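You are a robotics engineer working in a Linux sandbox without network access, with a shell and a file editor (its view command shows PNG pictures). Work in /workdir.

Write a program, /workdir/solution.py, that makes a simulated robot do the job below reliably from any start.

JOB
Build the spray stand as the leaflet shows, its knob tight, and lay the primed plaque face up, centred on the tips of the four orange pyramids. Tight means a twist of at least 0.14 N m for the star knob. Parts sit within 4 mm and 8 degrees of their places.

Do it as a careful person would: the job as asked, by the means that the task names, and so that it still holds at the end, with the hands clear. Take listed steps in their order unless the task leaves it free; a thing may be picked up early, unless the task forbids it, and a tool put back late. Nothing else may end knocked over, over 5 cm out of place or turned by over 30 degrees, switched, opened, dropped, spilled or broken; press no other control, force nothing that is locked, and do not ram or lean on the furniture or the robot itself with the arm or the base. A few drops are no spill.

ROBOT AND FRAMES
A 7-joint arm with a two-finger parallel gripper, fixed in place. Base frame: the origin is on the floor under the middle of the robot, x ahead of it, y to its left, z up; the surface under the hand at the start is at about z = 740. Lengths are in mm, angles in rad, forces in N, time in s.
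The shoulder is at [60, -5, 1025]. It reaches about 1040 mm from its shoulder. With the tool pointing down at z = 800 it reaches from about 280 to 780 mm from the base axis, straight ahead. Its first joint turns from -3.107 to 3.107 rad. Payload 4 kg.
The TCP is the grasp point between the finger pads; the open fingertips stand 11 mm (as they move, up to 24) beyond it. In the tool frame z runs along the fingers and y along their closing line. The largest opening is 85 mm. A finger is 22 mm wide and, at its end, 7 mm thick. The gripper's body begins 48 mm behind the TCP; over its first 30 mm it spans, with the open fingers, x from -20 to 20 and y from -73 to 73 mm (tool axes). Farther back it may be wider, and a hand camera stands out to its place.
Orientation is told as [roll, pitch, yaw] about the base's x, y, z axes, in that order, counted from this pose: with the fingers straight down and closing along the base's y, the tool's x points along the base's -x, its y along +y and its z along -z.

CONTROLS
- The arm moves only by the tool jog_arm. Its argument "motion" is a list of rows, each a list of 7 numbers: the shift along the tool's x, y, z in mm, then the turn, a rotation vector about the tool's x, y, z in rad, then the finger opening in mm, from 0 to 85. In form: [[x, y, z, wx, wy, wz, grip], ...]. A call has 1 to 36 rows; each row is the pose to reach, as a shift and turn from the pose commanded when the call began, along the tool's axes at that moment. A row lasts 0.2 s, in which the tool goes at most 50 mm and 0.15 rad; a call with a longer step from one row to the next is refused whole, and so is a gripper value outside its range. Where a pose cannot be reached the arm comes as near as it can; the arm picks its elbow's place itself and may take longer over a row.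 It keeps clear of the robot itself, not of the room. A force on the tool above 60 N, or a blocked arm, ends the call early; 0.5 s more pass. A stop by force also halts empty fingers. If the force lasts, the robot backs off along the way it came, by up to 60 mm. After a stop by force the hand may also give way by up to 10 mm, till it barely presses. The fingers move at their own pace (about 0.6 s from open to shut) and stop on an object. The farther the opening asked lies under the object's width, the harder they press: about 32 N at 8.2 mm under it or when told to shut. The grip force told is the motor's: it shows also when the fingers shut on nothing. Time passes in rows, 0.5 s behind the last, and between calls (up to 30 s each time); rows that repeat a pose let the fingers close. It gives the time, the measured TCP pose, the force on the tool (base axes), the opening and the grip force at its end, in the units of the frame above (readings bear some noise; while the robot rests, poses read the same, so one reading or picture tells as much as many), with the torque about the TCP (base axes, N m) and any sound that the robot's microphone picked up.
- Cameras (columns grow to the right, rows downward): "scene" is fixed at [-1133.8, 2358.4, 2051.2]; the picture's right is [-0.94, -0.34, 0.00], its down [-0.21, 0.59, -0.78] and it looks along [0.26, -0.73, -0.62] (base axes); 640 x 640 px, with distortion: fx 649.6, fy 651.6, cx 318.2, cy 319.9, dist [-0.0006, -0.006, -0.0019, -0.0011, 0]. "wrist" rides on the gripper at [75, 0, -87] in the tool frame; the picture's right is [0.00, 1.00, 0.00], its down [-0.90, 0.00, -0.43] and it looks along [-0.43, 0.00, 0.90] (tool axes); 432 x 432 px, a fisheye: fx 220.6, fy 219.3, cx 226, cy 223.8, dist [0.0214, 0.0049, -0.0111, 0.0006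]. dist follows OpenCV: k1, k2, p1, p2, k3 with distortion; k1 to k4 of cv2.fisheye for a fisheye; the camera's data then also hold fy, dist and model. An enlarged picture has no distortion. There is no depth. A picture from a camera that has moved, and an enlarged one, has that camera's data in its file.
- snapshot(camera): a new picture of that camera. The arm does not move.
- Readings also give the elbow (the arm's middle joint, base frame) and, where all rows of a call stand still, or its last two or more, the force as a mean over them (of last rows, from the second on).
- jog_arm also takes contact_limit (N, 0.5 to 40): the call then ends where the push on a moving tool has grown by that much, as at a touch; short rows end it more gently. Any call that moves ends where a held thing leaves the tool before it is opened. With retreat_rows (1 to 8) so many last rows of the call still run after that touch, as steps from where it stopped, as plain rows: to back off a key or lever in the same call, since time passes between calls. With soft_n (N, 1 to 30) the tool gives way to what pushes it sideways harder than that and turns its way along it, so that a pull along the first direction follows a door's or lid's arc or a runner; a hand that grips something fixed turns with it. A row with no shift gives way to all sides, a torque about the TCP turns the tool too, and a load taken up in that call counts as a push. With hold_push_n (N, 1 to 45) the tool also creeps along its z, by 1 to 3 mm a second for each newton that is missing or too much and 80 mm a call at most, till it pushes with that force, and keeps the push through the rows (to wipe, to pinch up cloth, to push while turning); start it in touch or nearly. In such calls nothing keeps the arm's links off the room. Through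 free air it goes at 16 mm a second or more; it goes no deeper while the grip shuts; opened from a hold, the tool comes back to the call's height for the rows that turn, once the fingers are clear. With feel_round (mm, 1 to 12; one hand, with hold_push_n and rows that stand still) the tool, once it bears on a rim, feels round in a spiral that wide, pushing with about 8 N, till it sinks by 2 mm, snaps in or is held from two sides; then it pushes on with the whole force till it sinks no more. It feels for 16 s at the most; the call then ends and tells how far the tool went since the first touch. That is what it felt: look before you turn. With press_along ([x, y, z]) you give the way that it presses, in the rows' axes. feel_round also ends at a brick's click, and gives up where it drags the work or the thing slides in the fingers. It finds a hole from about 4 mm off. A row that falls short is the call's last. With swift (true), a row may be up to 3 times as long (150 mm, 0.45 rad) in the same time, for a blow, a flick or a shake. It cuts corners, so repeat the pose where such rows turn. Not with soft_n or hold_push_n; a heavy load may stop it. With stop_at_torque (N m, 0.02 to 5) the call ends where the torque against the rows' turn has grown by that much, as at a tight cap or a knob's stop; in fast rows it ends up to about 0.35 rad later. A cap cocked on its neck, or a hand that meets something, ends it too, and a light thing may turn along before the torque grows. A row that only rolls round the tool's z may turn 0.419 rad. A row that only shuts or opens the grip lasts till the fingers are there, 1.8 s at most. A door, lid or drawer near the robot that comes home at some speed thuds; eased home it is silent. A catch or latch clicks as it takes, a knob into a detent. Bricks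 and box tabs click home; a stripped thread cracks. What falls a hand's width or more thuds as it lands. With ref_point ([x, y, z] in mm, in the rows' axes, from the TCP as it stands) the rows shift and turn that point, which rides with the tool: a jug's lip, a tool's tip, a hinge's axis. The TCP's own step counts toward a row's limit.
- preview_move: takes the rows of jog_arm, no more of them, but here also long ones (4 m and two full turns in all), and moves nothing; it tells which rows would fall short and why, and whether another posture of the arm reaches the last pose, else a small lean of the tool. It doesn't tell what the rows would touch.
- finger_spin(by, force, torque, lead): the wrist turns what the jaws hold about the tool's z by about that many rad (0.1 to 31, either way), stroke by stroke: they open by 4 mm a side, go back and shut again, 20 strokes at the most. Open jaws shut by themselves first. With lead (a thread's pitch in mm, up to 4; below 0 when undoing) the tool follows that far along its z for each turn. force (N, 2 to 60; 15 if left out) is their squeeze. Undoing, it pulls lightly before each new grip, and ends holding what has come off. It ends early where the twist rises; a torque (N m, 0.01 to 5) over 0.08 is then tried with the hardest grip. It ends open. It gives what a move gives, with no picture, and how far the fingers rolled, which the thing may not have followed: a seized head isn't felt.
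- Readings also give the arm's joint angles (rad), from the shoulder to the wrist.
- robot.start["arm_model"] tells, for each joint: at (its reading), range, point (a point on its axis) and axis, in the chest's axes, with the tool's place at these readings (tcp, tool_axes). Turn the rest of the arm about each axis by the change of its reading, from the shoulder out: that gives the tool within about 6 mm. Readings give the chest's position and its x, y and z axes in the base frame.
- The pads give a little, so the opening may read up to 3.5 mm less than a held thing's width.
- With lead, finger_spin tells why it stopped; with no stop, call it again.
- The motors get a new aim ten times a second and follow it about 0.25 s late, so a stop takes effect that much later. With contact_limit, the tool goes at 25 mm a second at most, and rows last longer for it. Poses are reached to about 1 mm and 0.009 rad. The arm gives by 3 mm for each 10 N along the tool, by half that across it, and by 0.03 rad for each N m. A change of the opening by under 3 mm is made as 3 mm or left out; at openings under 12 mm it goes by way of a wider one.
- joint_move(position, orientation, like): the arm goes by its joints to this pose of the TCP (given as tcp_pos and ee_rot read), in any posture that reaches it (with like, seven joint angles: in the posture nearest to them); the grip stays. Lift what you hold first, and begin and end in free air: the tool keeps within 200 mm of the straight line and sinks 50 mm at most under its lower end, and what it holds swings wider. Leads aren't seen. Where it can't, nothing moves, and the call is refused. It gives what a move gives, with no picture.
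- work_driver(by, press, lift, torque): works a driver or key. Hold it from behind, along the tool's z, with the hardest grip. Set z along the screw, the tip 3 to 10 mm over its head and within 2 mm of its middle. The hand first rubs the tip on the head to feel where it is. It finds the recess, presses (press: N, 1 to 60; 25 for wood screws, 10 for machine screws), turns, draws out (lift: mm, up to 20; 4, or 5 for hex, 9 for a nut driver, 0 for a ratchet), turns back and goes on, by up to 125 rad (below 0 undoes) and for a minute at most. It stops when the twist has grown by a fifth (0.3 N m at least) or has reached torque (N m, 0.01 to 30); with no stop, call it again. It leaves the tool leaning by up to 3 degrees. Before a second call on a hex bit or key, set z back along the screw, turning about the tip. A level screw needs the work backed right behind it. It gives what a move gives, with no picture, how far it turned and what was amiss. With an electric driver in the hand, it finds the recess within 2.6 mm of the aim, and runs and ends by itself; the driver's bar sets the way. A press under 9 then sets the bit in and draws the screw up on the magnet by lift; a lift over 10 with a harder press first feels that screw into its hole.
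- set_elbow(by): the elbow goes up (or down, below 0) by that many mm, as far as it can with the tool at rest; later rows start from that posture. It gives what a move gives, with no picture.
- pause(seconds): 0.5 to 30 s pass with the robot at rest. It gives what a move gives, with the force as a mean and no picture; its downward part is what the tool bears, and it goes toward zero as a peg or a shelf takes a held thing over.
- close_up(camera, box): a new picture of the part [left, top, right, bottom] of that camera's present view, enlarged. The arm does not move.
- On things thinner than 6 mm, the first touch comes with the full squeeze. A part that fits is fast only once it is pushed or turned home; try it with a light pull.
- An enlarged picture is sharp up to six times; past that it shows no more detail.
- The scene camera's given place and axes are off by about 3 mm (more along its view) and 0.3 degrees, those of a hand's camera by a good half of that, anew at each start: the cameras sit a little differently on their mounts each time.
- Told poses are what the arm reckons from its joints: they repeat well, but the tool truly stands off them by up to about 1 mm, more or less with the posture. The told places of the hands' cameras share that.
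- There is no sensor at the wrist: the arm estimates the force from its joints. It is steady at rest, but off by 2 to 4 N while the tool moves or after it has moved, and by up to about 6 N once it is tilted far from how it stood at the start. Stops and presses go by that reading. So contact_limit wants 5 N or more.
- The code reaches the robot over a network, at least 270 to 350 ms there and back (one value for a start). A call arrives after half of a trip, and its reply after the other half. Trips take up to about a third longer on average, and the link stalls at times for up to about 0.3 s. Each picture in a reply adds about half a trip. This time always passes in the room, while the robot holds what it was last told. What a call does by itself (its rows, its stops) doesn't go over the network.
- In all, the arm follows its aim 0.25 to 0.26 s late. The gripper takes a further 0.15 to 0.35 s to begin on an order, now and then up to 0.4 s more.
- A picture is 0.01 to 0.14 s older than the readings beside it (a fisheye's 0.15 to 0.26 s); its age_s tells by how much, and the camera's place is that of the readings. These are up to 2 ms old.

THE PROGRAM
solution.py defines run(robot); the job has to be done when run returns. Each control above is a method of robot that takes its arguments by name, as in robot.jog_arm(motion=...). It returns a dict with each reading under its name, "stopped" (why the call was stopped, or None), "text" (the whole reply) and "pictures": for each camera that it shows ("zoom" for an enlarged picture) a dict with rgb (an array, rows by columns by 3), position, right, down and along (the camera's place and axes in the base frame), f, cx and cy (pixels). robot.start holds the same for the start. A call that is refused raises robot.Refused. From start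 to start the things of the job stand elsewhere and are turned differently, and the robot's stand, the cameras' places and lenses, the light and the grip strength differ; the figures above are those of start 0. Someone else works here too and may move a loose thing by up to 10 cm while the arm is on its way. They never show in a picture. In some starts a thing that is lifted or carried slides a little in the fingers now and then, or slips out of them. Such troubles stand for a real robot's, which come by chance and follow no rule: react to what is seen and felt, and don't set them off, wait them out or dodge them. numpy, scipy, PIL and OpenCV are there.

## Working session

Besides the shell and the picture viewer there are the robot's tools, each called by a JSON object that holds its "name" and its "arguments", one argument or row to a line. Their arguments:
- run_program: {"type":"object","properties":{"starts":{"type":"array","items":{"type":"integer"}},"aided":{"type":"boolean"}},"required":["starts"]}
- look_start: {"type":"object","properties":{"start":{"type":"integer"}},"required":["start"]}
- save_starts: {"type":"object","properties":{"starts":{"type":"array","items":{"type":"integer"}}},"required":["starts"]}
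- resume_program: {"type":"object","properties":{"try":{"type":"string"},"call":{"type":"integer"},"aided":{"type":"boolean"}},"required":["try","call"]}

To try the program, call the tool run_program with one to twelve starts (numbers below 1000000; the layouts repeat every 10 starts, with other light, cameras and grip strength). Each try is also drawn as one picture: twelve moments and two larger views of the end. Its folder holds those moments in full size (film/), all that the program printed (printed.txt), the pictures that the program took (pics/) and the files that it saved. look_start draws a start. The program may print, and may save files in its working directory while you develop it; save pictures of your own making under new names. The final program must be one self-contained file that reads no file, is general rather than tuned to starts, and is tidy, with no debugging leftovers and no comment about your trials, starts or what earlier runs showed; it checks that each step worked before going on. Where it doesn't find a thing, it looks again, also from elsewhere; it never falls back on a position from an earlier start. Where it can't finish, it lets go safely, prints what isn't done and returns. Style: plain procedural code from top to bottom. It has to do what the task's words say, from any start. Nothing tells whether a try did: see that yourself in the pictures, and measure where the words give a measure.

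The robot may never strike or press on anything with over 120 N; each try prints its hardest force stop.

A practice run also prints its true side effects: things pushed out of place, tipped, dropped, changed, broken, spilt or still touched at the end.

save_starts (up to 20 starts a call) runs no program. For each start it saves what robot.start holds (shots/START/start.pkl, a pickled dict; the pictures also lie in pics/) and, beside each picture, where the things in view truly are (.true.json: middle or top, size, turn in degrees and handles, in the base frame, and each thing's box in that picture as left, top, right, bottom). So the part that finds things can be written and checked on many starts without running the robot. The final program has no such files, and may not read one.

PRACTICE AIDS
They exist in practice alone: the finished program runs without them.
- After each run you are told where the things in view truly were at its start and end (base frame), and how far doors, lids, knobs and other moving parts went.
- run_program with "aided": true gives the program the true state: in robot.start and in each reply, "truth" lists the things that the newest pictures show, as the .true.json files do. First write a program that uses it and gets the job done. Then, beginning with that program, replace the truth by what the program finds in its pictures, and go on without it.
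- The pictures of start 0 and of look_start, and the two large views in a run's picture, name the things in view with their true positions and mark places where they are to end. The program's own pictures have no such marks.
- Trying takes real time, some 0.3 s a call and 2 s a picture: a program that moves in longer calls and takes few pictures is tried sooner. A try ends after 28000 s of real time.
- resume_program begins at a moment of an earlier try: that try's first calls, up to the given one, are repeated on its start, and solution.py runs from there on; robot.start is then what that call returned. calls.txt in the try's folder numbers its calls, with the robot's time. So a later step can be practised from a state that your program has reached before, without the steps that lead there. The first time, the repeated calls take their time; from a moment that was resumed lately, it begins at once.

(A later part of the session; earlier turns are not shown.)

View /workdir/runs/063_start301/film.png

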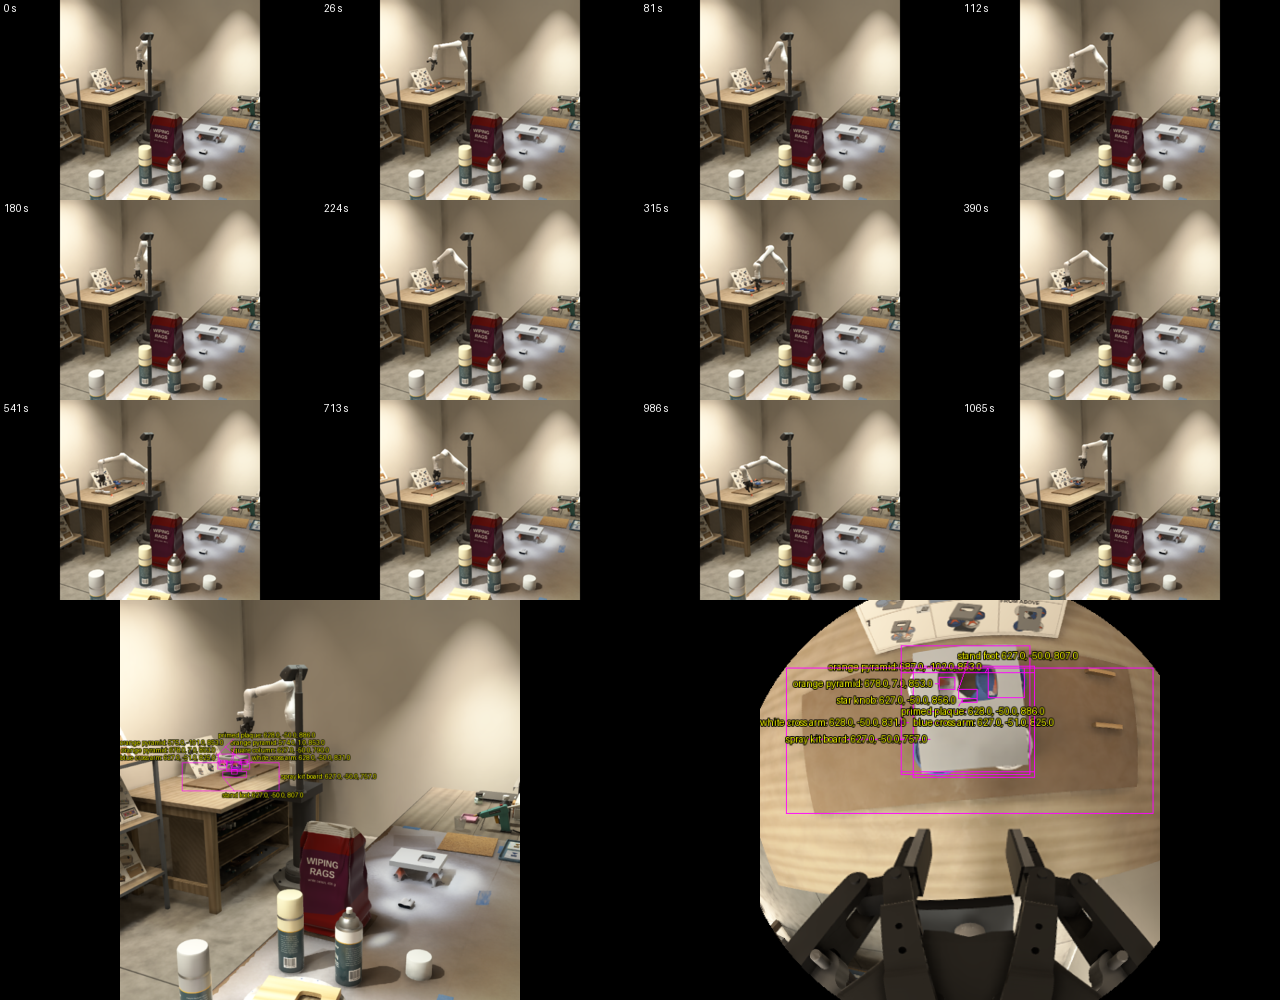

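```bash
cd /workdir; md5sum solution.py runs/063_start319/solution.py; for s in 301 305 309 319; do echo "== $s"; grep -A4 " pause" runs/063_start$s/calls.txt | awk '{printf "%s ", ($1=="--"?"\n":$2":"$4)}'; echo; done; grep -h "SLIP" runs/06[012]_*/log.txt | grep -c "gap 0.0"; grep -h "SLIP" runs/06[012]_*/log.txt | wc -l
```

```text
cbd140a94bb9639fd35e6bdcf86b39c6  solution.py
cbd140a94bb9639fd35e6bdcf86b39c6  runs/063_start319/solution.py
== 301
335.8:pause 337.4:jog_arm 339.0:jog_arm 344.2:jog_arm 345.2:jog_arm 
 403.1:pause 404.9:jog_arm 406.5:jog_arm 411.1:jog_arm 411.4:close_up 
 604.5:pause 606.3:jog_arm 607.7:jog_arm 610.5:jog_arm 610.9:close_up 
== 305
402.8:pause 404.6:jog_arm 406.3:jog_arm 409.5:jog_arm 409.8:close_up 
== 309
153.7:pause 155.5:jog_arm 157.1:jog_arm 160.6:jog_arm 160.8:close_up 
== 319
289.6:pause 291.3:jog_arm 292.8:jog_arm 296.8:jog_arm 297.2:close_up 
 793.5:pause 795.6:jog_arm 797.1:jog_arm 800.2:jog_arm 800.7:close_up 
21
32
```

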